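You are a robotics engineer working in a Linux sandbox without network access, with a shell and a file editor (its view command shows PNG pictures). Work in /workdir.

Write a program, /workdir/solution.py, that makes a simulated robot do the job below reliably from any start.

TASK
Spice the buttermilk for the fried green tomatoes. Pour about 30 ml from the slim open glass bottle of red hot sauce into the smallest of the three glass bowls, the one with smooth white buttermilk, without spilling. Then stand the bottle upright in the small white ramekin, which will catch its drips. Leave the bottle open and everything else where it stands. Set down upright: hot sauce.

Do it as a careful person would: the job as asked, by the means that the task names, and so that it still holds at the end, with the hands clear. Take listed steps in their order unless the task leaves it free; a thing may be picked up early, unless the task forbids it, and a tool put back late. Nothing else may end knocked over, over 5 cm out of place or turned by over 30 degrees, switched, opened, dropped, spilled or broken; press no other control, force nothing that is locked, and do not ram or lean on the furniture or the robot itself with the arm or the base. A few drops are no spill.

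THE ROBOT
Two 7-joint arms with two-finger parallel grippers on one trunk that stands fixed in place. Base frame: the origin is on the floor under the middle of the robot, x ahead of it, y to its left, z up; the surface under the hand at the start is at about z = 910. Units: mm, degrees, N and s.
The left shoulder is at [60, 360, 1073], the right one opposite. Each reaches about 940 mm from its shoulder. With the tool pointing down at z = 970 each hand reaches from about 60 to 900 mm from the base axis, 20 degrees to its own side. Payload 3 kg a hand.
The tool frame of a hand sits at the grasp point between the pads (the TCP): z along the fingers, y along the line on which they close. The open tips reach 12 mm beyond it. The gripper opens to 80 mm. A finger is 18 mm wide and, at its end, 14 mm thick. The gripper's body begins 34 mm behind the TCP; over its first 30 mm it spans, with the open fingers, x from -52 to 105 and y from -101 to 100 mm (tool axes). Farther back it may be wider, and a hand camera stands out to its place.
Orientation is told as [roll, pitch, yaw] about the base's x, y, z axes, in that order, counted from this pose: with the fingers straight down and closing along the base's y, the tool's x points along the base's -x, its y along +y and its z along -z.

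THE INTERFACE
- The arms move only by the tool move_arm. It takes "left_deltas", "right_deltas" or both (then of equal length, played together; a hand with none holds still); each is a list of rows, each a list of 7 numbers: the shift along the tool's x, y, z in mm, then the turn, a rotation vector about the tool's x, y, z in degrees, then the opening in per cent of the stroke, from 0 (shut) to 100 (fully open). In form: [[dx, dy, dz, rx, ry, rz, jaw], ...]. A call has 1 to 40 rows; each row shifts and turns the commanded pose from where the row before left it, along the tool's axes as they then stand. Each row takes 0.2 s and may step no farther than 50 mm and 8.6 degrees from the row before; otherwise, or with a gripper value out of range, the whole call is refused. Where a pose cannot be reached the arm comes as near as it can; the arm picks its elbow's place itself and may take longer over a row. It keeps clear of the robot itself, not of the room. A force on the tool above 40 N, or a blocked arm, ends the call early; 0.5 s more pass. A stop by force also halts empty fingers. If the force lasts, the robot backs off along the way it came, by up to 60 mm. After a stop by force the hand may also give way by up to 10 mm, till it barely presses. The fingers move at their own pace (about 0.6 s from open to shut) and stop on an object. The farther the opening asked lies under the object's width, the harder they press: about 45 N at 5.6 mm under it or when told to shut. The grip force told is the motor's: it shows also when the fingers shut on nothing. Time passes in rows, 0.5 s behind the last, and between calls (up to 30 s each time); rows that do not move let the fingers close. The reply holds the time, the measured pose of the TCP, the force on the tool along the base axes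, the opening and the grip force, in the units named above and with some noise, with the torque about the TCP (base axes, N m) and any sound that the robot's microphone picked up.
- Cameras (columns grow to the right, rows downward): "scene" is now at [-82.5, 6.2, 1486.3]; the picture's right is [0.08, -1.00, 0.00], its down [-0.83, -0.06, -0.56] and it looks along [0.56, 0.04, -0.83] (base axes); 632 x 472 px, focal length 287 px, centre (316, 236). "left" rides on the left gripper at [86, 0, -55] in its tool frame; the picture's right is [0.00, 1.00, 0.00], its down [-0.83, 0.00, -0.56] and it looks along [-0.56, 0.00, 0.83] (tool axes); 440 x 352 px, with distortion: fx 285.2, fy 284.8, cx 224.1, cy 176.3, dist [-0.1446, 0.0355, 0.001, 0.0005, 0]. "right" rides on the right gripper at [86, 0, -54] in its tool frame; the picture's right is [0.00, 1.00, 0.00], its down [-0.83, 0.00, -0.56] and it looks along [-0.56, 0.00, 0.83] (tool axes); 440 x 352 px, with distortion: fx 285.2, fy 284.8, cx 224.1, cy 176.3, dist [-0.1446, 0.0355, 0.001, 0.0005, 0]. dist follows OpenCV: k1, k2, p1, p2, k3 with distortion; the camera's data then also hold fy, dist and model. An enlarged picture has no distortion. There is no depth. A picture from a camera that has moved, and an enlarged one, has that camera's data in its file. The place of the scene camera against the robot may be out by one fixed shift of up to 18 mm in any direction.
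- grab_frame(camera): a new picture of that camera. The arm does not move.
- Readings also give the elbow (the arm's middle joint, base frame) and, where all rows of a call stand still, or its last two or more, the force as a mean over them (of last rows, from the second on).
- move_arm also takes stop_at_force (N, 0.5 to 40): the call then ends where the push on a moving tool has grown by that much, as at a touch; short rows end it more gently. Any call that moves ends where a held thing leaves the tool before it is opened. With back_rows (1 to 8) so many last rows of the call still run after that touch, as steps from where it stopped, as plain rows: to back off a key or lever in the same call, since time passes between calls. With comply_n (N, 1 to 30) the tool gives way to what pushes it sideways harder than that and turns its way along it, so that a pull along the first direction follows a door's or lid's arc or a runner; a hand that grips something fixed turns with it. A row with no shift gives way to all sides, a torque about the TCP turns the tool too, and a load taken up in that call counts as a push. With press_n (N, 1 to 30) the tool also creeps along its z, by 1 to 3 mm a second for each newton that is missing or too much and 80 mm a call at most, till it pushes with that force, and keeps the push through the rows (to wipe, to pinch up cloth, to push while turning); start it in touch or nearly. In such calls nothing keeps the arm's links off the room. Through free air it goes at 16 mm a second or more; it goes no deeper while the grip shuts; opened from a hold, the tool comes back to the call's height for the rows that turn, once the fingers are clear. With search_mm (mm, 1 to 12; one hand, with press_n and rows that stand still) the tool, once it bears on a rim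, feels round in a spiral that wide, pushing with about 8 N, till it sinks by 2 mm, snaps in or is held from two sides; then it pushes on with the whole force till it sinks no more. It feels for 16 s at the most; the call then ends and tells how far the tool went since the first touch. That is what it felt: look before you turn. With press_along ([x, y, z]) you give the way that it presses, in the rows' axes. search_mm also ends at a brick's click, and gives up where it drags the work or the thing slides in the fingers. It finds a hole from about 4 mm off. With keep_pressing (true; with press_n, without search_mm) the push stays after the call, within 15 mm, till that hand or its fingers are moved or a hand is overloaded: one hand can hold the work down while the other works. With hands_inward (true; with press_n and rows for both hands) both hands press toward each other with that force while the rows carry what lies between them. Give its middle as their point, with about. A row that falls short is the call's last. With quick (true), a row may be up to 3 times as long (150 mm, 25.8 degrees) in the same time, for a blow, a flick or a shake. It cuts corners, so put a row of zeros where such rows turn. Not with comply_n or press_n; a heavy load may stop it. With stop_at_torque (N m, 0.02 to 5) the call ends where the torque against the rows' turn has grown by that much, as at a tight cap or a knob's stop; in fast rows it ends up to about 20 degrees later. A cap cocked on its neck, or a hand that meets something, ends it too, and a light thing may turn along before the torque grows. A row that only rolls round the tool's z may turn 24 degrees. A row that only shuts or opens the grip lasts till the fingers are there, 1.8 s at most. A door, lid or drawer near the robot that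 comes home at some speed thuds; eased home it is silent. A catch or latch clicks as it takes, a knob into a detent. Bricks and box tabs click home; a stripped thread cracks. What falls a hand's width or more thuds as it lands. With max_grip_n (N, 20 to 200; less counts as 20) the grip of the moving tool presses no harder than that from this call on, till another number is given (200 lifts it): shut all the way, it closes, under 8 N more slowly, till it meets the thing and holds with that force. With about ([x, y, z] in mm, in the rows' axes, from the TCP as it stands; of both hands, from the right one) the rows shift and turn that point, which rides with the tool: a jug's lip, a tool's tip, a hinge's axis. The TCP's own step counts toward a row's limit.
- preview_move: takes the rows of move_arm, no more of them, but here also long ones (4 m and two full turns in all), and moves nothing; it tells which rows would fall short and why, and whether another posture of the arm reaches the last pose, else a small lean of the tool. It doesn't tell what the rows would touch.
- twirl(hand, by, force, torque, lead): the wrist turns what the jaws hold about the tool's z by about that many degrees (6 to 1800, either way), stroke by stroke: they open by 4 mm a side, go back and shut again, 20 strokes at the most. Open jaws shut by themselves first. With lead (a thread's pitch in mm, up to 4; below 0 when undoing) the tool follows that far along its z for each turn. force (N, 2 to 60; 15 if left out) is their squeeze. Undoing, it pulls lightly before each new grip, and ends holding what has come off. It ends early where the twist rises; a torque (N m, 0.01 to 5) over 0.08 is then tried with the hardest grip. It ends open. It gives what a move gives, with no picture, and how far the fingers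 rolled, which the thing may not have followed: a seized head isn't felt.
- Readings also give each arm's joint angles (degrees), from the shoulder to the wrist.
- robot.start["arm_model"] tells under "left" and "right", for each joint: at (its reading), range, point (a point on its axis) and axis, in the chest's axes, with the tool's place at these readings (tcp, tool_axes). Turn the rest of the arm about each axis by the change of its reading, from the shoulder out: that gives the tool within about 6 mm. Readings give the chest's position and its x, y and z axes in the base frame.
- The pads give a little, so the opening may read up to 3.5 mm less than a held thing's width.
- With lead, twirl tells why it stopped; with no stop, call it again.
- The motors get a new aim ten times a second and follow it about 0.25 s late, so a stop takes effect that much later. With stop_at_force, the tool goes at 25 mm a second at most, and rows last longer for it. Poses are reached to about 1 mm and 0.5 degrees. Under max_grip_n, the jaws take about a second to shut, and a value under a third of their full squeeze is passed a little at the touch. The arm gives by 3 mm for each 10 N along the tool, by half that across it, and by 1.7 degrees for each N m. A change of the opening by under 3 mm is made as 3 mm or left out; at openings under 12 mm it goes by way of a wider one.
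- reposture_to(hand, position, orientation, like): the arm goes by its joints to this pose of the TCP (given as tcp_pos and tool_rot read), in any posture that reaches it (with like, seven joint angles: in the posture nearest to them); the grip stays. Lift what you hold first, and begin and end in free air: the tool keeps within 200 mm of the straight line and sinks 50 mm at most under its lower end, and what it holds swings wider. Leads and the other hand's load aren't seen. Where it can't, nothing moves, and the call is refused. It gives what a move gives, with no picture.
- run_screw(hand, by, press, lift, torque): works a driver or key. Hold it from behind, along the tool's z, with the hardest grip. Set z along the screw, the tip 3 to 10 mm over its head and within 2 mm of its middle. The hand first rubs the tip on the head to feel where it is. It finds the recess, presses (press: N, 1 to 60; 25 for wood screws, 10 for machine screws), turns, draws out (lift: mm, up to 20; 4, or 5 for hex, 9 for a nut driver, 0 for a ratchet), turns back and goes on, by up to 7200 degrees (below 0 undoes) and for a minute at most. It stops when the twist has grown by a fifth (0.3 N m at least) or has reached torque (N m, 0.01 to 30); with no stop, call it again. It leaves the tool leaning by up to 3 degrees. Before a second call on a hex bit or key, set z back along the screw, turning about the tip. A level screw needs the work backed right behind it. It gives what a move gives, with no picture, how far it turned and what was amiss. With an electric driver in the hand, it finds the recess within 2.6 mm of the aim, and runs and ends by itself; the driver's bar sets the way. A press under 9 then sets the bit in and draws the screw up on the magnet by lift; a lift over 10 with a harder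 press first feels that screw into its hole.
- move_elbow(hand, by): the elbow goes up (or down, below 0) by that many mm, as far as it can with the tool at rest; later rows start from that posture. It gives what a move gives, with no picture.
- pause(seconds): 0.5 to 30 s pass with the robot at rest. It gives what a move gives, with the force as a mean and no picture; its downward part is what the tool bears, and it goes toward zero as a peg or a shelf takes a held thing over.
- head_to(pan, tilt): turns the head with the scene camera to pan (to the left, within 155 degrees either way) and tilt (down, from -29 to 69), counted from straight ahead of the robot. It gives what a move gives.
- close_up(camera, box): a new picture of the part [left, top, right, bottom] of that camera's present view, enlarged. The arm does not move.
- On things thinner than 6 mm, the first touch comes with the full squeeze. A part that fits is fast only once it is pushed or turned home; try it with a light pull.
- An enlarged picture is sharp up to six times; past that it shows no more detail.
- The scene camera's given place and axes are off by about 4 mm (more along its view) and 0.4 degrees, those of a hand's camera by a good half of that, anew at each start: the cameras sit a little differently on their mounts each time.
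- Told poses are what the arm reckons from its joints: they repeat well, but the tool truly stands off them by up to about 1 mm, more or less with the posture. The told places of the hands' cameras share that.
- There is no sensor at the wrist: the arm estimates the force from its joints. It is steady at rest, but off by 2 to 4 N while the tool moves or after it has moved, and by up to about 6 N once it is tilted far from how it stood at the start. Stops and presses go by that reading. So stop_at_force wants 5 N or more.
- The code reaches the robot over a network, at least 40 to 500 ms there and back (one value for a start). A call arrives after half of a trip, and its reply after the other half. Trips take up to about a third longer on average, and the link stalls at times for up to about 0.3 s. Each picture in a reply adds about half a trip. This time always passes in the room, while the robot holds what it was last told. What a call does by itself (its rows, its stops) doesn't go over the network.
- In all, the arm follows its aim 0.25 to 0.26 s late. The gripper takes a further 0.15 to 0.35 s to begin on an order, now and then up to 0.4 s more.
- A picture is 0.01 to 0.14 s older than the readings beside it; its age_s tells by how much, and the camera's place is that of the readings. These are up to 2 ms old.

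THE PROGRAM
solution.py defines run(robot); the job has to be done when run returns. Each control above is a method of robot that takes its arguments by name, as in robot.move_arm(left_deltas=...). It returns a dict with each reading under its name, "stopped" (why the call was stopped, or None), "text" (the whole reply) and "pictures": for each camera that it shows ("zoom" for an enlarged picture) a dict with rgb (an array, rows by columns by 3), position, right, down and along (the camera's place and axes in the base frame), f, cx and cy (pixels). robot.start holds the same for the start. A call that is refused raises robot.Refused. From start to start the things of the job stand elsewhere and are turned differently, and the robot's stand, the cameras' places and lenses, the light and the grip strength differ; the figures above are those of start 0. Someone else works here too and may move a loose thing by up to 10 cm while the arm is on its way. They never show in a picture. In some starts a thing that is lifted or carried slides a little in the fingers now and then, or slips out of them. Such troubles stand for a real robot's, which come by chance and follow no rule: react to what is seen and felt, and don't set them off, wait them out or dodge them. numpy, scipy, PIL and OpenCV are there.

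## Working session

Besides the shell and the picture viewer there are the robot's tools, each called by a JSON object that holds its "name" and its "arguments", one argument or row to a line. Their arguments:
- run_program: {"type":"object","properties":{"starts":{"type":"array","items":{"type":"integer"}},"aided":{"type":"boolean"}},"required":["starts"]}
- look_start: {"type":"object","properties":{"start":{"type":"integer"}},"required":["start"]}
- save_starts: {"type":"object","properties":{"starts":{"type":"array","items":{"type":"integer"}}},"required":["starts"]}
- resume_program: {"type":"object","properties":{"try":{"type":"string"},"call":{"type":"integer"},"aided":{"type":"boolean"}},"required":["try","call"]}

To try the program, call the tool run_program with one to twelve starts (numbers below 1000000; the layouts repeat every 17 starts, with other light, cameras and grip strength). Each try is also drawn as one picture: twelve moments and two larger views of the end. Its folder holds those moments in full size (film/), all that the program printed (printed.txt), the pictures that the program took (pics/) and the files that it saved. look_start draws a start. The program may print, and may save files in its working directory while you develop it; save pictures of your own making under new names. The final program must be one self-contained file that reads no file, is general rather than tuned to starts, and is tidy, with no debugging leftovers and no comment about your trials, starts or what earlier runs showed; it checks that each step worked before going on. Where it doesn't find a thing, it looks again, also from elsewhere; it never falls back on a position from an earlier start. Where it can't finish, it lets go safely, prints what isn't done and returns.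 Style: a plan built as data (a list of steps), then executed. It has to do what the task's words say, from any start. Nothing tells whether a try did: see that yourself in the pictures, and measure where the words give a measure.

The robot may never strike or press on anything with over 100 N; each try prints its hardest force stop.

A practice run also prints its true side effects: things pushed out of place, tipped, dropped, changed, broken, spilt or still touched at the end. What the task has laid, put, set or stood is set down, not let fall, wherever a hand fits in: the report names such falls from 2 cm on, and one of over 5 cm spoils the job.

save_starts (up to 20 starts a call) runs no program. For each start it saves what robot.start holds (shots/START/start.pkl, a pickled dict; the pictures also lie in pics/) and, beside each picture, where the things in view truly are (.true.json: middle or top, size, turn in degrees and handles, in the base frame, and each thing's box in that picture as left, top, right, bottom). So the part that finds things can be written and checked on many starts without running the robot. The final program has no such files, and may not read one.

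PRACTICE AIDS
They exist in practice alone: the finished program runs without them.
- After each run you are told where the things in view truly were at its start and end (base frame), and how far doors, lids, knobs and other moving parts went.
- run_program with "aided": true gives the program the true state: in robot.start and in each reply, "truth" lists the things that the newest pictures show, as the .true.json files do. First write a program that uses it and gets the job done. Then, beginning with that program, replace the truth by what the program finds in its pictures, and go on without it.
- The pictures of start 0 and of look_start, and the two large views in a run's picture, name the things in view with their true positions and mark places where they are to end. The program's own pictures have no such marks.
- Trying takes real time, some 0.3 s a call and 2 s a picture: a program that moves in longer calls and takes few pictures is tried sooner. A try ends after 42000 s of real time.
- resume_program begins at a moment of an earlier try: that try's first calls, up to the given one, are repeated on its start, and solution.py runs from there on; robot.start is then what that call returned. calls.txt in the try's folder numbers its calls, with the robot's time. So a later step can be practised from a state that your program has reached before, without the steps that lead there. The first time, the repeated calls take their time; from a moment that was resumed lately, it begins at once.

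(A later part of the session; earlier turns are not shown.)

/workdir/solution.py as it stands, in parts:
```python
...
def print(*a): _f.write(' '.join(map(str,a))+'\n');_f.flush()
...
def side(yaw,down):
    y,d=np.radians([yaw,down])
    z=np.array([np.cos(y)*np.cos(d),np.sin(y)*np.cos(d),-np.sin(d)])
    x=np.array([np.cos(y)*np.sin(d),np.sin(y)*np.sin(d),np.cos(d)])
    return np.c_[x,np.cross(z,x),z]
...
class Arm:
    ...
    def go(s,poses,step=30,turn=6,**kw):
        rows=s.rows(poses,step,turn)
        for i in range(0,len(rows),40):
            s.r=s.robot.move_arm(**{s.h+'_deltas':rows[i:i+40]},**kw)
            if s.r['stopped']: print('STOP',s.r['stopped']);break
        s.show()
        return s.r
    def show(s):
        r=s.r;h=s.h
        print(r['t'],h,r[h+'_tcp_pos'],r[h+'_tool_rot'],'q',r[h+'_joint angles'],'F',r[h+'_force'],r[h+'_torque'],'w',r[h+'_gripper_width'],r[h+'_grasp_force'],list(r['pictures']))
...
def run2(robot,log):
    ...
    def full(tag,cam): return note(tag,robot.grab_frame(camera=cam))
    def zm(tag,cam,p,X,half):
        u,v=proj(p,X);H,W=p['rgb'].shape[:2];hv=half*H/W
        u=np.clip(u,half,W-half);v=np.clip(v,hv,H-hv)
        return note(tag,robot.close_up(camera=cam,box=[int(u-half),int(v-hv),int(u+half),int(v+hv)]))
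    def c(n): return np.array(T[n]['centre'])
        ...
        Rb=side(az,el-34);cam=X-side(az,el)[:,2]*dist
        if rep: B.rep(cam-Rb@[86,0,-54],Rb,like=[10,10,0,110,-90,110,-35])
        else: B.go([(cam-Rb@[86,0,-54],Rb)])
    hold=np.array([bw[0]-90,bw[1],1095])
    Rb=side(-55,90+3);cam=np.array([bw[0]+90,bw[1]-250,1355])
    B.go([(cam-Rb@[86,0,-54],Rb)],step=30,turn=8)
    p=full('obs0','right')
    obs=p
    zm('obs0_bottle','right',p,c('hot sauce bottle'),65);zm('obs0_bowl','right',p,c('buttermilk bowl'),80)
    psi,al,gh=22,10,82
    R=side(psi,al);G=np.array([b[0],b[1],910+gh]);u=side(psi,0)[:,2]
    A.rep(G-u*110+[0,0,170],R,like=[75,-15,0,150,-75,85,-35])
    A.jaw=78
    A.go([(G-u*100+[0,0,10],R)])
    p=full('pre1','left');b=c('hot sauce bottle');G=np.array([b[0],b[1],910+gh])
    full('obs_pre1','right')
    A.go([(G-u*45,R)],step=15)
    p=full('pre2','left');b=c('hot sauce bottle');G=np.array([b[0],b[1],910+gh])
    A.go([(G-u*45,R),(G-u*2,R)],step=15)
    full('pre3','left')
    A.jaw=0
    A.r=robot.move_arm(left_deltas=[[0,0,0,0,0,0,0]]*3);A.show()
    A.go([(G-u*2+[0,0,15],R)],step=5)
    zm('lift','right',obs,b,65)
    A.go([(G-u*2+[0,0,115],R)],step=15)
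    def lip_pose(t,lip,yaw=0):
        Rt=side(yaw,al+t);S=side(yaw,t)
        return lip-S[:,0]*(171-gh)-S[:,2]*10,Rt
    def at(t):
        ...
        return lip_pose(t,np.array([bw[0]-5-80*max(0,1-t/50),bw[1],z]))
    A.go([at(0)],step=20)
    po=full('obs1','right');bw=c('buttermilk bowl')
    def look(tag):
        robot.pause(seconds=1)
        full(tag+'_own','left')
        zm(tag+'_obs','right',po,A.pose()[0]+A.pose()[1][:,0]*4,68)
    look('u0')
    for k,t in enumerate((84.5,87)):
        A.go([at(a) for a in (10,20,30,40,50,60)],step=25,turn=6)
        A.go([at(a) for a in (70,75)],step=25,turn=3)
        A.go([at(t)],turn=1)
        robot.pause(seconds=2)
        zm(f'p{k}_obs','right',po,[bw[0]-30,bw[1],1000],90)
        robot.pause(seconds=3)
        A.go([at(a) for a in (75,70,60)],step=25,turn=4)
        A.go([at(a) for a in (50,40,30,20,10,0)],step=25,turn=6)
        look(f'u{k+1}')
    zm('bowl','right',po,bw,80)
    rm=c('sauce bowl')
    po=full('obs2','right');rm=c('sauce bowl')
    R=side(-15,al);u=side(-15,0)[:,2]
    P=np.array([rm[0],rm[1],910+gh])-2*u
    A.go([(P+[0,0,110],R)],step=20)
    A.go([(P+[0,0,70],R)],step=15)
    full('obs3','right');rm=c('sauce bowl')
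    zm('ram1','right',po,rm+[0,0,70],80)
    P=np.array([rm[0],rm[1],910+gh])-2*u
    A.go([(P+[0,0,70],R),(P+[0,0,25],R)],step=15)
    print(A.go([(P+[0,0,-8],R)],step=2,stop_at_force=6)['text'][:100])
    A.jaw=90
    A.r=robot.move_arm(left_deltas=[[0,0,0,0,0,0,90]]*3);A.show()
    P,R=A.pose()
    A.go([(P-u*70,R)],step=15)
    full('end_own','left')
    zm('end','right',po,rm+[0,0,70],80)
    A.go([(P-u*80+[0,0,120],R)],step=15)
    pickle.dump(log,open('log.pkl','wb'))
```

View /workdir/t.png

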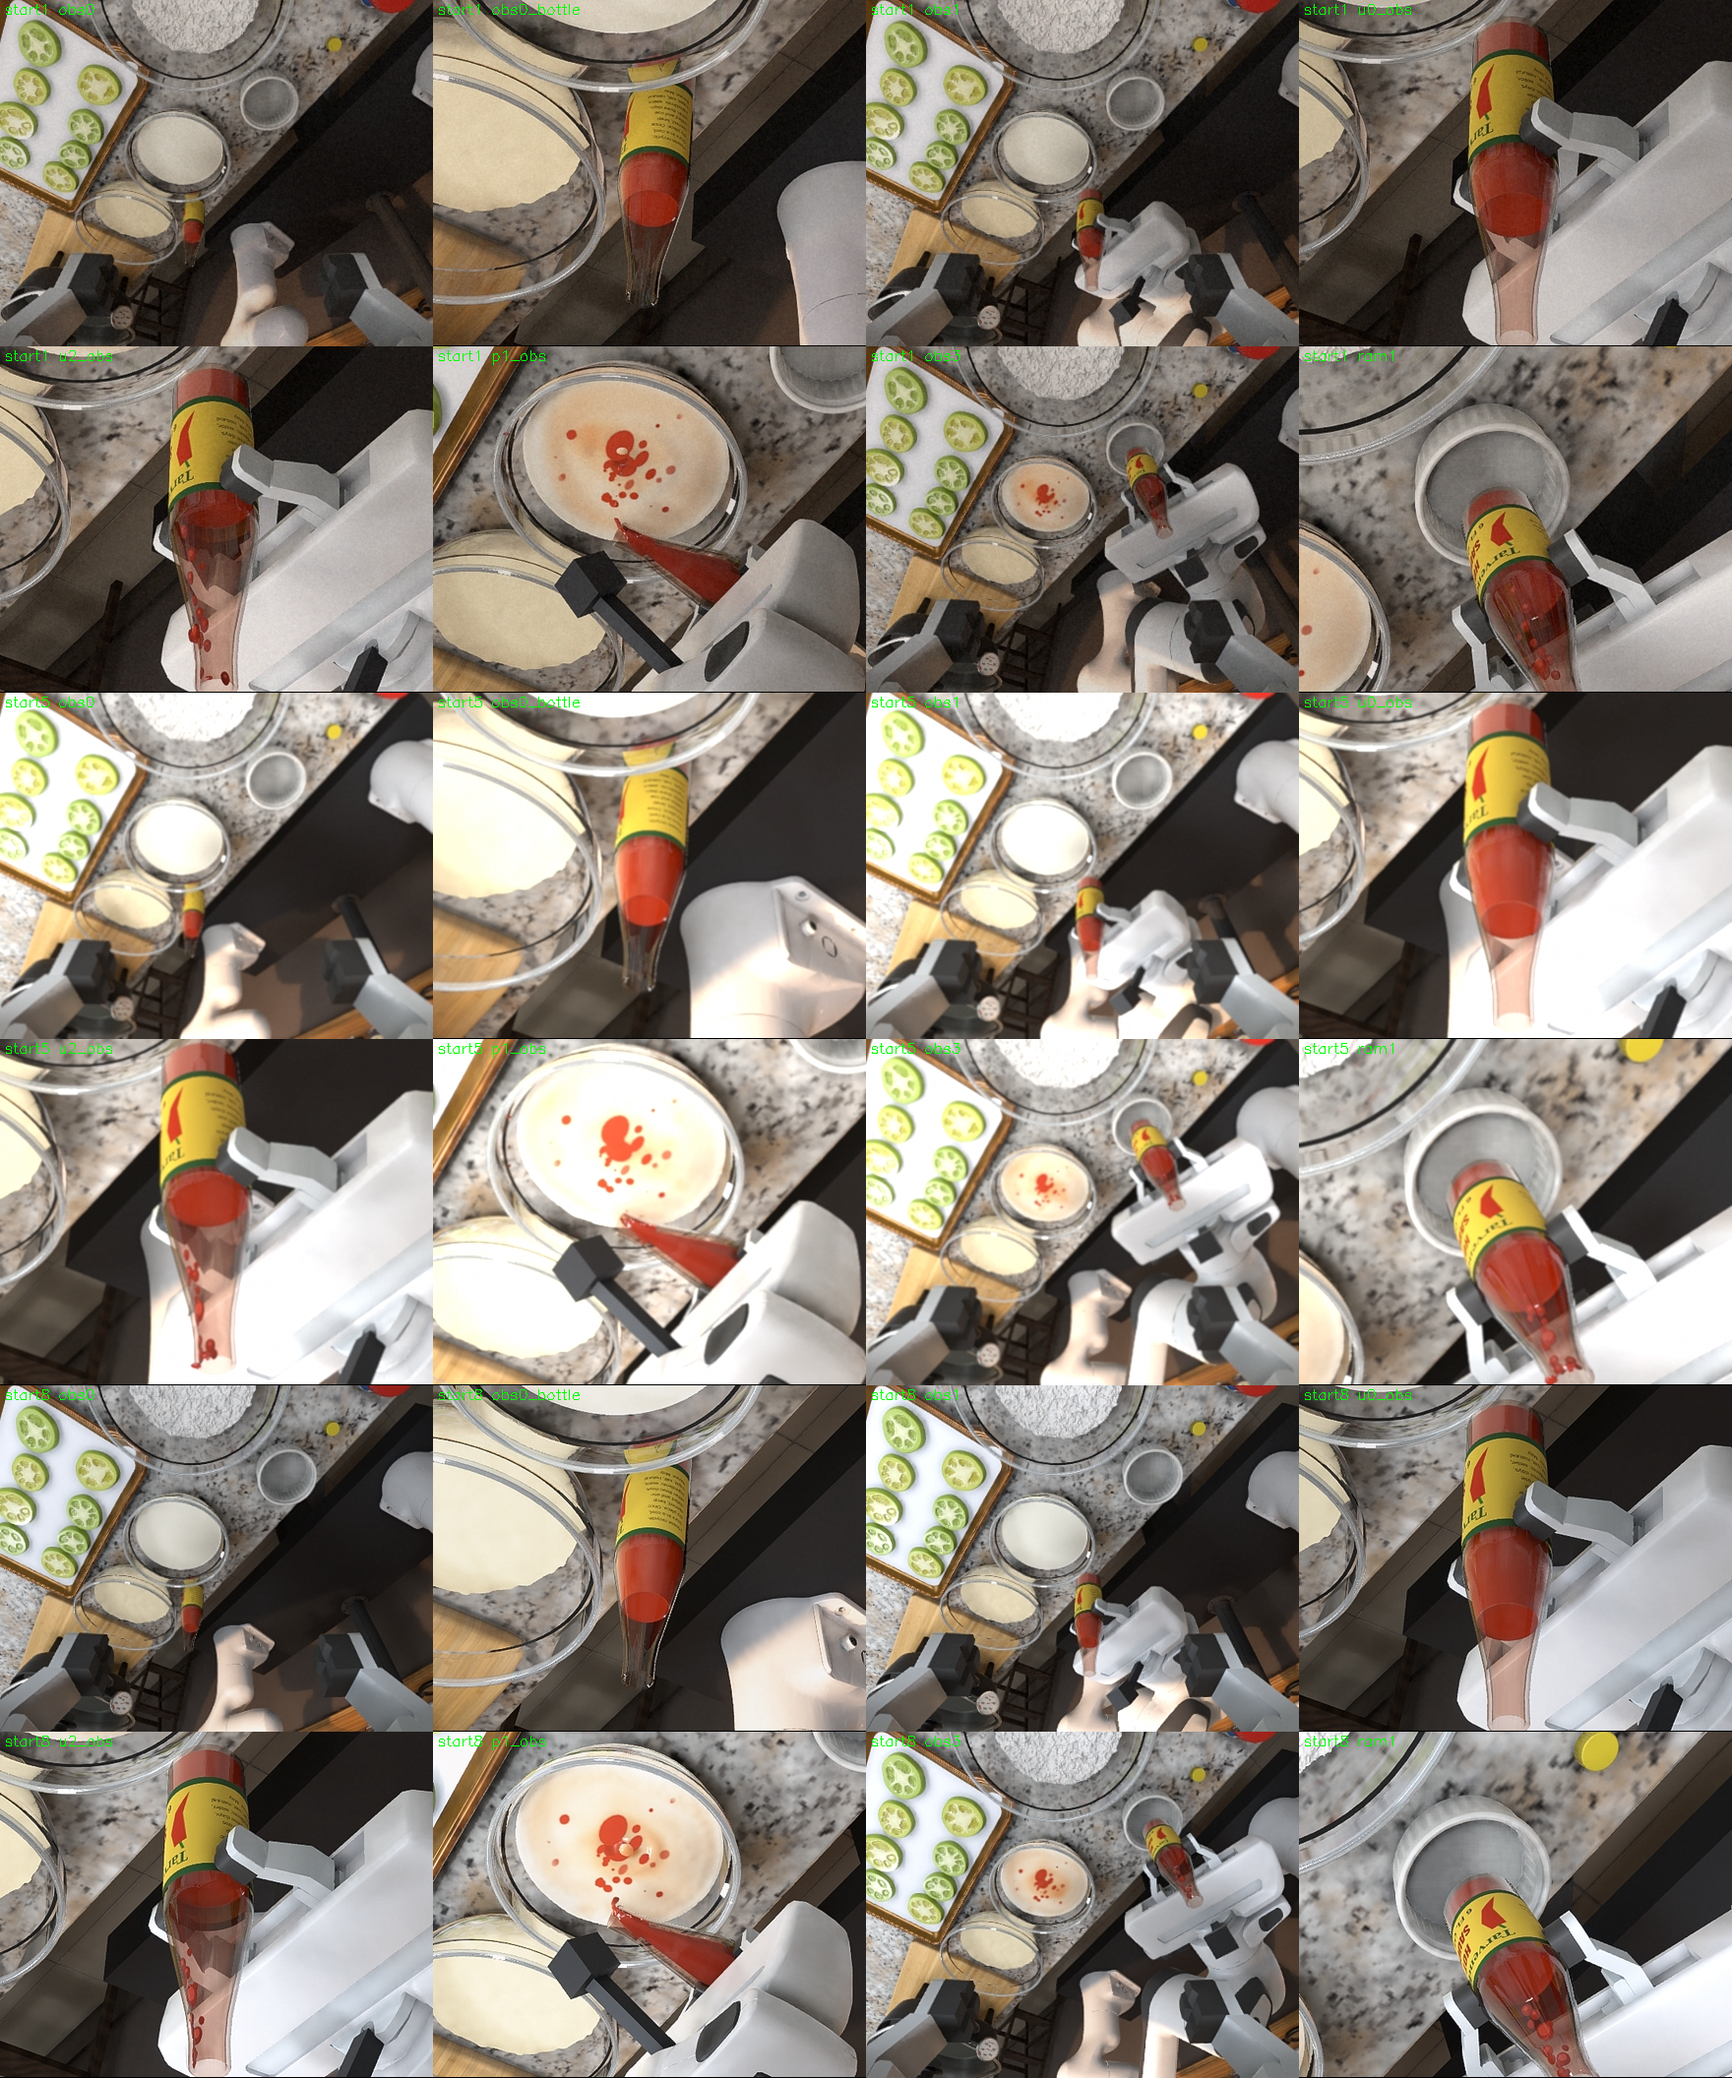

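```bash
cd /workdir; python3 - <<'E'
s=open('solution.py').read()
s=s.replace("psi,al,gh=22,10,82","psi,al,gh=20,10,72").replace("G-u*2","G").replace("-2*u","").replace("A.jaw=78","A.jaw=76")
s=s.replace("""    A.go([(G+[0,0,15],R)],step=5)
    zm('lift','right',obs,b,65)
    A.go([(G+[0,0,115],R)],step=15)
""","""    A.go([(G+[0,0,100],R)],step=6)
    zm('lift','right',obs,b+[0,0,100],65)
    if A.r['left_gripper_width']<37 or c('hot sauce bottle')[2]<1085:
        print('SLIP',A.r['text'])
        A.go([(G+[0,0,-5],R)],step=4,stop_at_force=6)
        A.jaw=76;A.r=robot.move_arm(left_deltas=[[0,0,0,0,0,0,76]]*3);A.show()
        A.go([(G-u*45,R)],step=15);full('re','left');b=c('hot sauce bottle');G=np.array([b[0],b[1],910+gh])
        A.go([(G-u*45,R),(G,R)],step=15)
        A.jaw=0;A.r=robot.move_arm(left_deltas=[[0,0,0,0,0,0,0]]*3);A.show()
        A.go([(G+[0,0,100],R)],step=6)
        zm('lift2','right',obs,b+[0,0,100],65)
""")
s=s.replace("enumerate((84.5,87))","enumerate((85.5,))").replace("        full(tag+'_own','left')\n","").replace("    zm('obs0_bottle','right',p,c('hot sauce bottle'),65);zm('obs0_bowl','right',p,c('buttermilk bowl'),80)\n","    zm('obs0_bowl','right',p,c('buttermilk bowl'),80)\n").replace("    full('pre3','left')\n","").replace("    full('end_own','left')\n","").replace("    full('obs_pre1','right')\n","")
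s=s.replace("R=side(-15,al);u=side(-15,0)[:,2]","R=side(-11,al);u=side(-11,0)[:,2]")
open('solution.py','w').write(s)
E
grep -n "def run2" -A200 solution.py | sed -n 30,60p
```

```text
89-    obs=p
90-    zm('obs0_bowl','right',p,c('buttermilk bowl'),80)
91-    psi,al,gh=20,10,72
92-    R=side(psi,al);G=np.array([b[0],b[1],910+gh]);u=side(psi,0)[:,2]
93-    A.rep(G-u*110+[0,0,170],R,like=[75,-15,0,150,-75,85,-35])
94-    A.jaw=76
95-    A.go([(G-u*100+[0,0,10],R)])
96-    p=full('pre1','left');b=c('hot sauce bottle');G=np.array([b[0],b[1],910+gh])
97-    A.go([(G-u*45,R)],step=15)
98-    p=full('pre2','left');b=c('hot sauce bottle');G=np.array([b[0],b[1],910+gh])
99-    A.go([(G-u*45,R),(G,R)],step=15)
100-    A.jaw=0
101-    A.r=robot.move_arm(left_deltas=[[0,0,0,0,0,0,0]]*3);A.show()
102-    A.go([(G+[0,0,100],R)],step=6)
103-    zm('lift','right',obs,b+[0,0,100],65)
104-    if A.r['left_gripper_width']<37 or c('hot sauce bottle')[2]<1085:
105-        print('SLIP',A.r['text'])
106-        A.go([(G+[0,0,-5],R)],step=4,stop_at_force=6)
107-        A.jaw=76;A.r=robot.move_arm(left_deltas=[[0,0,0,0,0,0,76]]*3);A.show()
108-        A.go([(G-u*45,R)],step=15);full('re','left');b=c('hot sauce bottle');G=np.array([b[0],b[1],910+gh])
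109-        A.go([(G-u*45,R),(G,R)],step=15)
110-        A.jaw=0;A.r=robot.move_arm(left_deltas=[[0,0,0,0,0,0,0]]*3);A.show()
111-        A.go([(G+[0,0,100],R)],step=6)
112-        zm('lift2','right',obs,b+[0,0,100],65)
113-    def lip_pose(t,lip,yaw=0):
114-        Rt=side(yaw,al+t);S=side(yaw,t)
115-        return lip-S[:,0]*(171-gh)-S[:,2]*10,Rt
116-    def at(t):
117-        tr=np.radians(t)
118-        z=988+18+max(171*np.cos(tr)*min(1,np.clip((80-t)/20,0,1)+.55)+12*np.sin(tr),14)
119-        return lip_pose(t,np.array([bw[0]-5-80*max(0,1-t/50),bw[1],z]))
```

{"name": "run_program", "arguments": {
  "starts": [9,10,11,12,13,14,15,16,20,37],
  "aided": true
}}

```text
start 9: the program ran to its end; ended at 71 s after 50 calls; force stops 0; side effects: none; picture: runs/008_start9/film.png
truly, at the start (base frame, mm): hot sauce bottle middle [332.0, 125.0, 995.0], turned 128.0 degrees; buttermilk bowl middle [428.0, 21.0, 949.0], turned 90.0 degrees; sauce bowl middle [331.0, -155.0, 933.0], turned 48.0 degrees; crumb bowl middle [429.0, 216.0, 956.0], turned 90.0 degrees; green tomato slice middle [594.0, 240.0, 920.0], turned 90.0 degrees; green tomato slice middle [584.0, 165.0, 921.0], turned 137.0 degrees; dial thermometer middle [357.0, 509.0, 1029.0], turned -11.0 degrees; flour bowl middle [540.0, -200.0, 963.0], turned 90.0 degrees; green tomato slice middle [587.0, 93.0, 920.0], turned -176.0 degrees; green tomato slice middle [700.0, 241.0, 920.0], turned -82.0 degrees; baking tray middle [659.0, 126.0, 922.0], turned 88.0 degrees; paper towel middle [659.0, 127.0, 914.0], its own corners [[766.0, -52.0, 915.0], [776.0, 300.0, 914.0], [552.0, 306.0, 914.0], [542.0, -46.0, 914.0]], 100% lying open; green tomato slice middle [707.0, 156.0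, 920.0], turned -35.0 degrees; green tomato slice middle [696.0, 76.0, 920.0], turned 12.0 degrees; green tomato slice middle [597.0, 7.0, 920.0], turned -129.0 degrees; salt jar cap middle [342.0, -355.0, 969.0], turned 102.0 degrees
truly, at the end (base frame, mm): hot sauce bottle middle [330.0, -153.0, 1003.0], turned 97.0 degrees; buttermilk bowl middle [428.0, 21.0, 949.0], turned 90.0 degrees; sauce bowl middle [331.0, -155.0, 933.0], turned 48.0 degrees; hot sauce cap middle [330.0, -260.0, 917.0], turned 90.0 degrees; salt jar cap middle [342.0, -355.0, 969.0], turned 102.0 degrees; salt jar middle [342.0, -355.0, 942.0], turned 102.0 degrees; flour bowl middle [540.0, -200.0, 963.0], turned 90.0 degrees; green tomato slice middle [597.0, 7.0, 920.0], turned -129.0 degrees; crumb bowl middle [429.0, 216.0, 956.0], turned 90.0 degrees

start 10: the program ran to its end; ended at 62 s after 42 calls; force stops 0; side effects: none; picture: runs/008_start10/film.png
truly, at the start (base frame, mm): hot sauce bottle middle [282.0, 175.0, 995.0], turned 128.0 degrees; buttermilk bowl middle [378.0, 71.0, 949.0], turned 90.0 degrees; sauce bowl middle [302.0, -131.0, 933.0], turned 72.0 degrees; flour bowl middle [490.0, -150.0, 963.0], turned 90.0 degrees; green tomato slice middle [544.0, 291.0, 920.0], turned 90.0 degrees; green tomato slice middle [650.0, 291.0, 920.0], turned -82.0 degrees; green tomato slice middle [534.0, 215.0, 921.0], turned 137.0 degrees; green tomato slice middle [656.0, 206.0, 920.0], turned -35.0 degrees; baking tray middle [609.0, 176.0, 922.0], turned 88.0 degrees; paper towel middle [609.0, 177.0, 914.0], its own corners [[716.0, -2.0, 915.0], [726.0, 350.0, 914.0], [502.0, 356.0, 914.0], [492.0, 4.0, 914.0]], 100% lying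 open; crumb bowl middle [379.0, 266.0, 956.0], turned 90.0 degrees; green tomato slice middle [537.0, 143.0, 920.0], turned -176.0 degrees; green tomato slice middle [646.0, 126.0, 920.0], turned 12.0 degrees; green tomato slice middle [547.0, 58.0, 920.0], turned -129.0 degrees; teaspoon middle [665.0, -70.0, 917.0], turned 176.0 degrees; salt jar cap middle [292.0, -305.0, 969.0], turned 102.0 degrees
truly, at the end (base frame, mm): hot sauce bottle middle [302.0, -132.0, 1003.0], turned 97.0 degrees; buttermilk bowl middle [378.0, 71.0, 949.0], turned 90.0 degrees; sauce bowl middle [302.0, -131.0, 933.0], turned 72.0 degrees; hot sauce cap middle [280.0, -210.0, 917.0], turned 90.0 degrees; salt jar cap middle [292.0, -305.0, 969.0], turned 102.0 degrees; salt jar middle [292.0, -305.0, 942.0], turned 102.0 degrees; flour bowl middle [490.0, -150.0, 963.0], turned 90.0 degrees; green tomato slice middle [547.0, 58.0, 920.0], turned -129.0 degrees; crumb bowl middle [379.0, 266.0, 956.0], turned 90.0 degrees

start 11: the program ran to its end; ended at 57 s after 42 calls; force stops 0; side effects: none; picture: runs/008_start11/film.png
truly, at the start (base frame, mm): hot sauce bottle middle [332.0, 125.0, 995.0], turned 128.0 degrees; buttermilk bowl middle [428.0, 21.0, 949.0], turned 90.0 degrees; sauce bowl middle [348.0, -158.0, 933.0], turned -8.0 degrees; flour bowl middle [540.0, -200.0, 963.0], turned 90.0 degrees; green tomato slice middle [594.0, 241.0, 920.0], turned 90.0 degrees; green tomato slice middle [700.0, 241.0, 920.0], turned -82.0 degrees; salt jar cap middle [342.0, -355.0, 969.0], turned 102.0 degrees; green tomato slice middle [584.0, 165.0, 921.0], turned 137.0 degrees; dial thermometer middle [357.0, 509.0, 1029.0], turned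 -10.0 degrees; crumb bowl middle [429.0, 216.0, 956.0], turned 90.0 degrees; green tomato slice middle [707.0, 156.0, 920.0], turned -35.0 degrees; baking tray middle [659.0, 126.0, 922.0], turned 88.0 degrees; paper towel middle [659.0, 127.0, 914.0], its own corners [[766.0, -52.0, 915.0], [776.0, 300.0, 914.0], [552.0, 306.0, 914.0], [542.0, -46.0, 914.0]], 100% lying open; whisk middle [600.0, -375.0, 937.0], turned -180.0 degrees; salt jar middle [342.0, -355.0, 942.0], turned 102.0 degrees; green tomato slice middle [587.0, 93.0, 920.0], turned -176.0 degrees
truly, at the end (base frame, mm): hot sauce bottle middle [347.0, -158.0, 1003.0], turned 97.0 degrees; buttermilk bowl middle [428.0, 21.0, 949.0], turned 90.0 degrees; sauce bowl middle [348.0, -158.0, 933.0], turned -8.0 degrees; hot sauce cap middle [330.0, -260.0, 917.0], turned 90.0 degrees; salt jar cap middle [342.0, -355.0, 969.0], turned 102.0 degrees; salt jar middle [342.0, -355.0, 942.0], turned 102.0 degrees; flour bowl middle [540.0, -200.0, 963.0], turned 90.0 degrees; green tomato slice middle [597.0, 8.0, 920.0], turned -129.0 degrees; crumb bowl middle [429.0, 216.0, 956.0], turned 90.0 degrees; green tomato slice middle [587.0, 93.0, 920.0], turned -176.0 degrees

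start 12: the program ran to its end; ended at 70 s after 42 calls; force stops 0; side effects: none; picture: runs/008_start12/film.png
truly, at the start (base frame, mm): hot sauce bottle middle [332.0, 175.0, 995.0], turned 128.0 degrees; buttermilk bowl middle [428.0, 71.0, 949.0], turned 90.0 degrees; sauce bowl middle [356.0, -116.0, 933.0], turned -84.0 degrees; dial thermometer middle [357.0, 559.0, 1029.0], turned -11.0 degrees; green tomato slice middle [594.0, 290.0, 920.0], turned 90.0 degrees; flour bowl middle [540.0, -150.0, 963.0], turned 90.0 degrees; crumb bowl middle [429.0, 266.0, 956.0], turned 90.0 degrees; green tomato slice middle [700.0, 291.0, 920.0], turned -82.0 degrees; green tomato slice middle [584.0, 215.0, 921.0], turned 137.0 degrees; glass lid middle [430.0, 637.0, 1093.0], turned 71.0 degrees; salt jar cap middle [342.0, -305.0, 969.0], turned 102.0 degrees; green tomato slice middle [707.0, 206.0, 920.0], turned -35.0 degrees; baking tray middle [659.0, 176.0, 922.0], turned 88.0 degrees; paper towel middle [659.0, 177.0, 914.0], its own corners [[766.0, -2.0, 915.0], [776.0, 350.0, 914.0], [552.0, 356.0, 914.0], [542.0, 4.0, 914.0]], 100% lying open; green tomato slice middle [587.0, 143.0, 920.0], turned -176.0 degrees; hot sauce cap middle [330.0, -210.0, 917.0], turned 90.0 degrees
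truly, at the end (base frame, mm): hot sauce bottle middle [356.0, -117.0, 1003.0], turned 97.0 degrees; buttermilk bowl middle [428.0, 71.0, 949.0], turned 90.0 degrees; sauce bowl middle [356.0, -116.0, 933.0], turned -84.0 degrees; hot sauce cap middle [330.0, -210.0, 917.0], turned 90.0 degrees; salt jar cap middle [342.0, -305.0, 969.0], turned 102.0 degrees; salt jar middle [342.0, -305.0, 942.0], turned 102.0 degrees; flour bowl middle [540.0, -150.0, 963.0], turned 90.0 degrees; green tomato slice middle [597.0, 57.0, 920.0], turned -129.0 degrees; crumb bowl middle [429.0, 266.0, 956.0], turned 90.0 degrees; green tomato slice middle [587.0, 143.0, 920.0], turned -176.0 degrees

start 13: the program ran to its end; ended at 59 s after 42 calls; force stops 0; side effects: none; picture: runs/008_start13/film.png
truly, at the start (base frame, mm): hot sauce bottle middle [382.0, 125.0, 995.0], turned 128.0 degrees; buttermilk bowl middle [478.0, 21.0, 949.0], turned 90.0 degrees; sauce bowl middle [384.0, -155.0, 933.0], turned -148.0 degrees; flour bowl middle [590.0, -200.0, 963.0], turned 90.0 degrees; whisk middle [650.0, -375.0, 937.0], turned -180.0 degrees; crumb bowl middle [479.0, 216.0, 956.0], turned 90.0 degrees; dial thermometer middle [407.0, 509.0, 1029.0], turned -10.0 degrees; salt jar cap middle [392.0, -355.0, 969.0], turned 102.0 degrees; salt jar middle [392.0, -355.0, 942.0], turned 102.0 degrees; green tomato slice middle [634.0, 165.0, 921.0], turned 137.0 degrees; dredging fork middle [795.0, -250.0, 921.0], turned 94.0 degrees; green tomato slice middle [644.0, 241.0, 920.0], turned 90.0 degrees; green tomato slice middle [637.0, 93.0, 920.0], turned -176.0 degrees; hot sauce cap middle [380.0, -260.0, 917.0], turned 90.0 degrees;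 teaspoon middle [765.0, -120.0, 917.0], turned 176.0 degrees; baking tray middle [709.0, 126.0, 922.0], turned 88.0 degrees
truly, at the end (base frame, mm): hot sauce bottle middle [383.0, -155.0, 1003.0], turned 97.0 degrees; buttermilk bowl middle [478.0, 21.0, 949.0], turned 90.0 degrees; sauce bowl middle [384.0, -155.0, 933.0], turned -148.0 degrees; hot sauce cap middle [380.0, -260.0, 917.0], turned 90.0 degrees; salt jar cap middle [392.0, -355.0, 969.0], turned 102.0 degrees; salt jar middle [392.0, -355.0, 942.0], turned 102.0 degrees; flour bowl middle [590.0, -200.0, 963.0], turned 90.0 degrees; green tomato slice middle [647.0, 8.0, 920.0], turned -129.0 degrees; crumb bowl middle [479.0, 216.0, 956.0], turned 90.0 degrees; green tomato slice middle [637.0, 93.0, 920.0], turned -176.0 degrees

start 14: the program ran to its end; ended at 77 s after 42 calls; force stops 0; side effects: none; picture: runs/008_start14/film.png
truly, at the start (base frame, mm): hot sauce bottle middle [332.0, 175.0, 995.0], turned 128.0 degrees; buttermilk bowl middle [428.0, 71.0, 949.0], turned 90.0 degrees; sauce bowl middle [321.0, -112.0, 933.0], turned -2.0 degrees; dial thermometer middle [357.0, 559.0, 1029.0], turned -10.0 degrees; crumb bowl middle [429.0, 266.0, 956.0], turned 90.0 degrees; flour bowl middle [540.0, -150.0, 963.0], turned 90.0 degrees; green tomato slice middle [594.0, 291.0, 920.0], turned 90.0 degrees; glass lid middle [430.0, 637.0, 1093.0], turned 71.0 degrees; green tomato slice middle [584.0, 215.0, 921.0], turned 137.0 degrees; salt jar cap middle [342.0, -305.0, 969.0], turned 102.0 degrees; green tomato slice middle [587.0, 143.0, 920.0], turned -176.0 degrees; hot sauce cap middle [330.0, -210.0, 917.0], turned 90.0 degrees; green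 tomato slice middle [700.0, 291.0, 920.0], turned -82.0 degrees; electric skillet middle [432.0, 631.0, 992.0], turned 90.0 degrees; salt jar middle [342.0, -305.0, 942.0], turned 102.0 degrees; baking tray middle [659.0, 176.0, 922.0], turned 88.0 degrees
truly, at the end (base frame, mm): hot sauce bottle middle [321.0, -112.0, 1003.0], turned 97.0 degrees; buttermilk bowl middle [428.0, 71.0, 949.0], turned 90.0 degrees; sauce bowl middle [321.0, -112.0, 933.0], turned -2.0 degrees; hot sauce cap middle [330.0, -210.0, 917.0], turned 90.0 degrees; salt jar cap middle [342.0, -305.0, 969.0], turned 102.0 degrees; salt jar middle [342.0, -305.0, 942.0], turned 102.0 degrees; flour bowl middle [540.0, -150.0, 963.0], turned 90.0 degrees; green tomato slice middle [597.0, 58.0, 920.0], turned -129.0 degrees; crumb bowl middle [429.0, 266.0, 956.0], turned 90.0 degrees

start 15: the program ran to its end; ended at 58 s after 42 calls; force stops 0; side effects: none; picture: runs/008_start15/film.png
truly, at the start (base frame, mm): hot sauce bottle middle [282.0, 75.0, 995.0], turned 128.0 degrees; buttermilk bowl middle [378.0, -29.0, 949.0], turned 90.0 degrees; sauce bowl middle [286.0, -191.0, 933.0], turned -21.0 degrees; green tomato slice middle [534.0, 115.0, 921.0], turned 137.0 degrees; green tomato slice middle [544.0, 191.0, 920.0], turned 90.0 degrees; crumb bowl middle [379.0, 166.0, 956.0], turned 90.0 degrees; green tomato slice middle [537.0, 43.0, 920.0], turned -176.0 degrees; baking tray middle [609.0, 76.0, 922.0], turned 88.0 degrees; paper towel middle [609.0, 77.0, 914.0], its own corners [[716.0, -102.0, 915.0], [726.0, 250.0, 914.0], [502.0, 256.0, 914.0], [492.0, -96.0, 914.0]], 100% lying open; green tomato slice middle [650.0, 191.0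, 920.0], turned -82.0 degrees; green tomato slice middle [657.0, 106.0, 920.0], turned -35.0 degrees; flour bowl middle [490.0, -250.0, 963.0], turned 90.0 degrees; green tomato slice middle [646.0, 26.0, 920.0], turned 12.0 degrees; dial thermometer middle [307.0, 459.0, 1029.0], turned -10.0 degrees; green tomato slice middle [547.0, -42.0, 920.0], turned -129.0 degrees; whisk middle [550.0, -425.0, 937.0], turned -180.0 degrees
truly, at the end (base frame, mm): hot sauce bottle middle [287.0, -191.0, 1003.0], turned 97.0 degrees; buttermilk bowl middle [378.0, -29.0, 949.0], turned 90.0 degrees; sauce bowl middle [286.0, -191.0, 933.0], turned -21.0 degrees; hot sauce cap middle [280.0, -310.0, 917.0], turned 90.0 degrees; salt jar cap middle [292.0, -405.0, 969.0], turned 102.0 degrees; salt jar middle [292.0, -405.0, 942.0], turned 102.0 degrees; flour bowl middle [490.0, -250.0, 963.0], turned 90.0 degrees; green tomato slice middle [547.0, -42.0, 920.0], turned -129.0 degrees; crumb bowl middle [379.0, 166.0, 956.0], turned 90.0 degrees; green tomato slice middle [537.0, 43.0, 920.0], turned -176.0 degrees

start 16: the program ran to its end; ended at 89 s after 50 calls; force stops 0; side effects: none; picture: runs/008_start16/film.png
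truly, at the start (base frame, mm): hot sauce bottle middle [282.0, 175.0, 995.0], turned 128.0 degrees; buttermilk bowl middle [378.0, 71.0, 949.0], turned 90.0 degrees; sauce bowl middle [288.0, -104.0, 933.0], turned -167.0 degrees; dial thermometer middle [307.0, 559.0, 1029.0], turned -11.0 degrees; crumb bowl middle [379.0, 266.0, 956.0], turned 90.0 degrees; green tomato slice middle [544.0, 290.0, 920.0], turned 90.0 degrees; flour bowl middle [490.0, -150.0, 963.0], turned 90.0 degrees; green tomato slice middle [534.0, 215.0, 921.0], turned 137.0 degrees; glass lid middle [380.0, 637.0, 1093.0], turned 71.0 degrees; green tomato slice middle [650.0, 291.0, 920.0], turned -82.0 degrees; green tomato slice middle [537.0, 143.0, 920.0], turned -176.0 degrees; baking tray middle [609.0, 176.0, 922.0], turned 88.0 degrees; paper towel middle [609.0, 177.0, 914.0], its own corners [[716.0, -2.0, 915.0], [726.0, 350.0, 914.0], [502.0, 356.0, 914.0], [492.0, 4.0, 914.0]], 100% lying open; electric skillet middle [382.0, 631.0, 992.0], turned 90.0 degrees; salt jar cap middle [292.0, -305.0, 969.0], turned 102.0 degrees; green tomato slice middle [657.0, 206.0, 920.0], turned -35.0 degrees
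truly, at the end (base frame, mm): hot sauce bottle middle [287.0, -104.0, 1003.0], turned 97.0 degrees; buttermilk bowl middle [378.0, 71.0, 949.0], turned 90.0 degrees; sauce bowl middle [288.0, -104.0, 933.0], turned -167.0 degrees; hot sauce cap middle [280.0, -210.0, 917.0], turned 90.0 degrees; salt jar cap middle [292.0, -305.0, 969.0], turned 102.0 degrees; salt jar middle [292.0, -305.0, 942.0], turned 102.0 degrees; flour bowl middle [490.0, -150.0, 963.0], turned 90.0 degrees; green tomato slice middle [547.0, 57.0, 920.0], turned -129.0 degrees; crumb bowl middle [379.0, 266.0, 956.0], turned 90.0 degrees; green tomato slice middle [537.0, 143.0, 920.0], turned -176.0 degrees

start 20: the program ran to its end; ended at 71 s after 50 calls; force stops 0; side effects: none; picture: runs/008_start20/film.png
truly, at the start (base frame, mm): hot sauce bottle middle [332.0, 125.0, 995.0], turned 128.0 degrees; buttermilk bowl middle [428.0, 21.0, 949.0], turned 90.0 degrees; sauce bowl middle [327.0, -144.0, 933.0], turned 145.0 degrees; crumb bowl middle [429.0, 216.0, 956.0], turned 90.0 degrees; dial thermometer middle [357.0, 509.0, 1029.0], turned -10.0 degrees; green tomato slice middle [584.0, 165.0, 921.0], turned 137.0 degrees; green tomato slice middle [594.0, 241.0, 920.0], turned 90.0 degrees; flour bowl middle [540.0, -200.0, 963.0], turned 90.0 degrees; green tomato slice middle [587.0, 93.0, 920.0], turned -176.0 degrees; baking tray middle [659.0, 126.0, 922.0], turned 88.0 degrees; paper towel middle [659.0, 127.0, 914.0], its own corners [[766.0, -52.0, 915.0], [776.0, 300.0, 914.0], [552.0, 306.0, 914.0], [542.0, -46.0, 914.0]], 100% lying open; green tomato slice middle [700.0, 241.0, 920.0], turned -82.0 degrees; green tomato slice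 middle [707.0, 156.0, 920.0], turned -35.0 degrees; green tomato slice middle [597.0, 8.0, 920.0], turned -129.0 degrees; green tomato slice middle [696.0, 76.0, 920.0], turned 12.0 degrees; salt jar cap middle [342.0, -355.0, 969.0], turned 102.0 degrees
truly, at the end (base frame, mm): hot sauce bottle middle [328.0, -144.0, 1003.0], turned 97.0 degrees; buttermilk bowl middle [428.0, 21.0, 949.0], turned 90.0 degrees; sauce bowl middle [327.0, -144.0, 933.0], turned 145.0 degrees; hot sauce cap middle [330.0, -260.0, 917.0], turned 90.0 degrees; salt jar cap middle [342.0, -355.0, 969.0], turned 102.0 degrees; salt jar middle [342.0, -355.0, 942.0], turned 102.0 degrees; flour bowl middle [540.0, -200.0, 963.0], turned 90.0 degrees; green tomato slice middle [597.0, 8.0, 920.0], turned -129.0 degrees; crumb bowl middle [429.0, 216.0, 956.0], turned 90.0 degrees

start 37: the program ran to its end; ended at 68 s after 50 calls; force stops 0; side effects: none; picture: runs/008_start37/film.png
truly, at the start (base frame, mm): hot sauce bottle middle [332.0, 125.0, 995.0], turned 128.0 degrees; buttermilk bowl middle [428.0, 21.0, 949.0], turned 90.0 degrees; sauce bowl middle [327.0, -144.0, 933.0], turned 145.0 degrees; flour bowl middle [540.0, -200.0, 963.0], turned 90.0 degrees; teaspoon middle [715.0, -120.0, 917.0], turned 176.0 degrees; salt jar cap middle [342.0, -355.0, 969.0], turned 102.0 degrees; whisk middle [600.0, -375.0, 937.0], turned 180.0 degrees; crumb bowl middle [429.0, 216.0, 956.0], turned 90.0 degrees; green tomato slice middle [594.0, 240.0, 920.0], turned 90.0 degrees; green tomato slice middle [584.0, 165.0, 921.0], turned 137.0 degrees; dredging fork middle [745.0, -250.0, 921.0], turned 94.0 degrees; green tomato slice middle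 [597.0, 7.0, 920.0], turned -129.0 degrees; hot sauce cap middle [330.0, -260.0, 917.0], turned 90.0 degrees; salt jar middle [342.0, -355.0, 942.0], turned 102.0 degrees; dial thermometer middle [357.0, 509.0, 1029.0], turned -11.0 degrees; green tomato slice middle [700.0, 241.0, 920.0], turned -82.0 degrees
truly, at the end (base frame, mm): hot sauce bottle middle [327.0, -144.0, 1003.0], turned 95.0 degrees; buttermilk bowl middle [428.0, 21.0, 949.0], turned 90.0 degrees; sauce bowl middle [327.0, -144.0, 933.0], turned 145.0 degrees; hot sauce cap middle [330.0, -260.0, 917.0], turned 90.0 degrees; salt jar cap middle [342.0, -355.0, 969.0], turned 102.0 degrees; salt jar middle [342.0, -355.0, 942.0], turned 102.0 degrees; flour bowl middle [540.0, -200.0, 963.0], turned 90.0 degrees; green tomato slice middle [597.0, 7.0, 920.0], turned -129.0 degrees; crumb bowl middle [429.0, 216.0, 956.0], turned 90.0 degrees
```

```bash
cd /workdir; ls runs; for s in 9 16 20 37; do echo == $s; grep -vE "^(left_|right_|chest|head|t:|left joints|scene|obs0)" runs/008_start$s/log.txt | sed "s/, ('butter.*//; s/ q \[[^]]*\]//" | cut -c1-150 | sed -n 6,20p; done; for s in 10 11 12 13 14 15; do echo $s $(grep -E "^(lift|u0|u1|obs3)" runs/008_start$s/log.txt | sed "s/, ('butter.*//; s/('hot sa',//") $(grep -m1 "w 3[0-9]" runs/008_start$s/log.txt | sed 's/.* w /w /'); done
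```

```text
002_start0
003_start0
004_start0
005_start0
006_start2
006_start4
007_start1
007_start3
007_start5
007_start6
007_start7
007_start8
008_start10
008_start11
008_start12
008_start13
008_start14
008_start15
008_start16
008_start20
008_start37
008_start9
== 9
pre2 [('hot sa', [332.0, 125.0, 995.0], 0)
14.6 left [332.5, 125.0, 982.3] [0.6, 80.2, -159.3] F [-4.7, 2.4, 0.1] [-0.24, -0.39, -0.47] w 61.0 0.1 []
16.2 left [332.4, 124.7, 982.4] [0.5, 80.2, -159.4] F [-4.4, 2.0, -0.3] [-0.25, -0.41, -0.44] w 38.9 41.0 []
STOP stopped in row 13 (left hand): the held thing left the tool; the commanded pose is now the measured one
19.3 left [332.6, 125.3, 1057.2] [-0.7, 79.7, -160.7] F [-4.8, 2.0, -1.3] [0.13, -0.43, -0.44] w 28.9 0.1 []
lift [('hot sa', [330.0, 124.0, 996.0], 1)
SLIP t: 19.3
stopped in row 13 (left hand): the held thing left the tool; the commanded pose is now the measured one
STOP stopped in row 2 (left hand): the force on the tool changed by as much as was asked; the commanded pose now lies on the row's line, as far along 
20.6 left [332.5, 125.3, 1057.4] [-0.7, 79.7, -160.6] F [-4.4, 2.2, -0.5] [0.16, -0.41, -0.44] w 21.8 40.7 []
22.2 left [332.5, 125.2, 1057.4] [-0.9, 79.7, -160.8] F [-4.4, 2.0, -1.2] [0.08, -0.41, -0.43] w 60.7 0.1 []
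24.1 left [289.6, 109.4, 981.9] [-0.7, 79.8, -160.6] F [-3.6, 1.8, 0.2] [-0.13, -0.21, -0.24] w 60.7 0.1 []
re [('hot sa', [331.0, 123.0, 995.0], 0)
25.8 left [331.0, 123.3, 981.8] [0.0, 80.2, -160.0] F [-4.8, 2.6, -0.8] [-0.19, -0.42, -0.38] w 60.7 0.1 []
27.4 left [330.9, 123.1, 981.9] [-0.3, 80.2, -160.3] F [-4.5, 2.3, -0.7] [-0.21, -0.44, -0.32] w 39.2 41.2 []
== 16
pre2 [('hot sa', [282.0, 175.0, 995.0], 0)
18.1 left [282.6, 174.3, 982.0] [-0.2, 79.9, -160.1] F [-0.5, -3.5, 0.7] [-0.26, 0.44, -0.24] w 61.0 0.0 []
19.9 left [282.3, 174.5, 982.0] [0.2, 80.0, -159.8] F [-0.4, -3.0, 0.7] [-0.29, 0.44, -0.29] w 38.9 36.5 []
24.1 left [282.7, 174.5, 1081.8] [0.1, 79.9, -159.9] F [0.9, -3.0, -3.2] [-0.16, 0.36, -0.28] w 38.9 36.8 []
lift [('hot sa', [283.0, 175.0, 1081.0], 0)
SLIP t: 24.1
STOP stopped in row 24 (left hand): the force on the tool changed by as much as was asked; the commanded pose now lies on the row's line, as far along
30.2 left [283.8, 174.8, 996.6] [0.3, 80.0, -159.6] F [0.8, -3.8, 0.3] [-0.27, 0.4, -0.13] w 38.9 37.2 []
31.9 left [283.8, 174.7, 996.6] [0.3, 80.0, -159.6] F [0.3, -4.3, 1.2] [-0.26, 0.44, -0.16] w 61.0 0.1 []
33.7 left [239.3, 159.5, 982.4] [0.4, 80.0, -159.6] F [0.1, -2.9, 0.3] [-0.19, 0.32, -0.25] w 61.0 0.0 []
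re [('hot sa', [285.0, 175.0, 995.0], 0)
35.8 left [285.2, 174.9, 981.2] [0.2, 80.0, -159.7] F [-0.4, -4.8, -0.8] [-0.17, 0.34, -0.1] w 61.0 0.1 []
37.6 left [285.1, 175.0, 981.2] [0.3, 80.0, -159.6] F [0.1, -4.6, -0.9] [-0.19, 0.32, -0.07] w 38.9 36.1 []
41.8 left [285.9, 175.7, 1082.0] [0.3, 80.0, -159.7] F [-0.3, -3.0, -3.8] [-0.12, 0.29, -0.3] w 38.9 37.5 []
lift2 [('hot sa', [285.0, 176.0, 1095.0], 0)
== 20
pre2 [('hot sa', [332.0, 125.0, 995.0], 0)
13.3 left [332.8, 124.6, 981.6] [0.3, 80.2, -159.7] F [1.0, -0.1, -1.4] [-0.05, -0.67, 0.16] w 61.0 0.1 []
14.9 left [332.6, 124.7, 981.6] [0.6, 80.2, -159.5] F [1.2, 0.0, -1.4] [-0.09, -0.68, 0.19] w 38.9 21.9 []
18.9 left [332.6, 124.8, 1082.0] [0.3, 80.1, -159.8] F [0.9, -0.3, -3.8] [-0.01, -0.59, -0.06] w 34.8 22.2 []
lift [('hot sa', [333.0, 125.0, 1051.0], 0)
SLIP t: 18.9
STOP stopped in row 16 (left hand): the force on the tool changed by as much as was asked; the commanded pose now lies on the row's line, as far along
22.8 left [333.1, 125.1, 1027.0] [-0.6, 79.8, -160.6] F [-1.1, 0.5, -1.6] [0.12, -0.7, 0.1] w 34.8 21.9 []
24.4 left [333.0, 125.2, 1027.0] [-0.3, 79.8, -160.3] F [-0.9, 0.1, -1.7] [0.11, -0.68, 0.1] w 61.0 0.1 []
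26.0 left [289.7, 109.8, 981.8] [-0.2, 79.8, -160.2] F [1.0, 0.2, -1.9] [0.09, -0.71, 0.15] w 61.0 0.0 []
re [('hot sa', [332.0, 126.0, 995.0], 0)
27.7 left [332.6, 125.3, 982.0] [0.6, 80.3, -159.5] F [1.3, 0.0, -1.1] [-0.06, -0.54, 0.22] w 61.0 0.0 []
29.7 left [331.9, 125.6, 981.8] [0.8, 80.3, -159.3] F [2.2, -0.3, -0.5] [-0.05, -0.45, 0.28] w 38.9 22.1 []
33.9 left [332.2, 125.8, 1082.5] [-0.3, 79.9, -160.4] F [1.0, 0.3, -5.6] [-0.01, -0.72, 0.11] w 38.9 22.7 []
lift2 [('hot sa', [332.0, 125.0, 1080.0], 0)
== 37
pre2 [('hot sa', [332.0, 125.0, 995.0], 0)
13.5 left [331.8, 124.5, 981.8] [-0.3, 79.9, -160.6] F [2.8, -0.3, -1.1] [0.35, -0.08, 0.14] w 60.9 0.1 []
15.1 left [331.6, 124.6, 981.8] [0.1, 80.0, -160.2] F [2.9, 0.3, -1.2] [0.35, -0.12, 0.1] w 38.9 35.8 []
STOP stopped in row 14 (left hand): the held thing left the tool; the commanded pose is now the measured one
18.2 left [332.4, 125.1, 1063.8] [0.2, 79.8, -159.6] F [3.7, -0.3, -1.6] [0.42, -0.05, 0.02] w 29.0 0.2 []
lift [('hot sa', [332.0, 124.0, 996.0], 0)
SLIP t: 18.2
stopped in row 14 (left hand): the held thing left the tool; the commanded pose is now the measured one
STOP stopped in row 2 (left hand): the force on the tool changed by as much as was asked; the commanded pose now lies on the row's line, as far along 
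19.4 left [332.6, 124.7, 1063.9] [-0.3, 79.9, -160.2] F [4.2, 0.1, -1.1] [0.34, 0.04, 0.1] w 19.1 36.1 []
21.0 left [332.7, 124.6, 1063.9] [-0.6, 79.9, -160.5] F [4.3, -0.3, -1.2] [0.27, 0.02, 0.11] w 61.2 0.1 []
23.0 left [289.2, 109.6, 981.4] [-0.5, 80.0, -160.4] F [4.1, -0.9, -1.2] [0.37, 0.07, 0.28] w 61.2 0.1 []
re [('hot sa', [332.0, 124.0, 995.0], 0)
24.5 left [332.2, 124.5, 982.3] [-0.7, 79.9, -160.5] F [2.6, -0.8, -1.8] [0.54, -0.11, 0.22] w 61.2 0.1 []
26.1 left [331.8, 124.5, 982.3] [1.4, 79.8, -158.5] F [2.3, -0.6, -1.8] [0.47, -0.18, 0.14] w 39.4 35.1 []
10 lift [ [283.0, 175.0, 1096.0], 0) u0_obs [ [283.0, 71.0, 1091.0], 0) u1_obs [ [283.0, 70.0, 1092.0], 0) obs3 [ [303.0, -131.0, 1065.0], 0) w 39.0 25.9 []
11 lift [ [332.0, 126.0, 1096.0], 1) u0_obs [ [332.0, 21.0, 1091.0], 0) u1_obs [ [333.0, 21.0, 1091.0], 0) obs3 [ [348.0, -158.0, 1066.0], 0) w 38.9 43.0 []
12 lift [ [332.0, 175.0, 1096.0], 1) u0_obs [ [333.0, 70.0, 1092.0], 1) u1_obs [ [333.0, 70.0, 1091.0], 0) obs3 [ [356.0, -116.0, 1065.0], 0) w 39.0 36.0 []
13 lift [ [383.0, 126.0, 1095.0], 0) u0_obs [ [382.0, 21.0, 1092.0], 1) u1_obs [ [383.0, 21.0, 1091.0], 0) obs3 [ [384.0, -154.0, 1066.0], 0) w 39.0 36.8 []
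14 lift [ [333.0, 175.0, 1096.0], 0) u0_obs [ [332.0, 71.0, 1091.0], 0) u1_obs [ [333.0, 71.0, 1092.0], 0) obs3 [ [321.0, -112.0, 1066.0], 0) w 38.8 43.8 []
15 lift [ [283.0, 74.0, 1096.0], 0) u0_obs [ [283.0, -29.0, 1090.0], 0) u1_obs [ [283.0, -29.0, 1090.0], 0) obs3 [ [287.0, -191.0, 1065.0], 0) w 38.9 41.9 []
```

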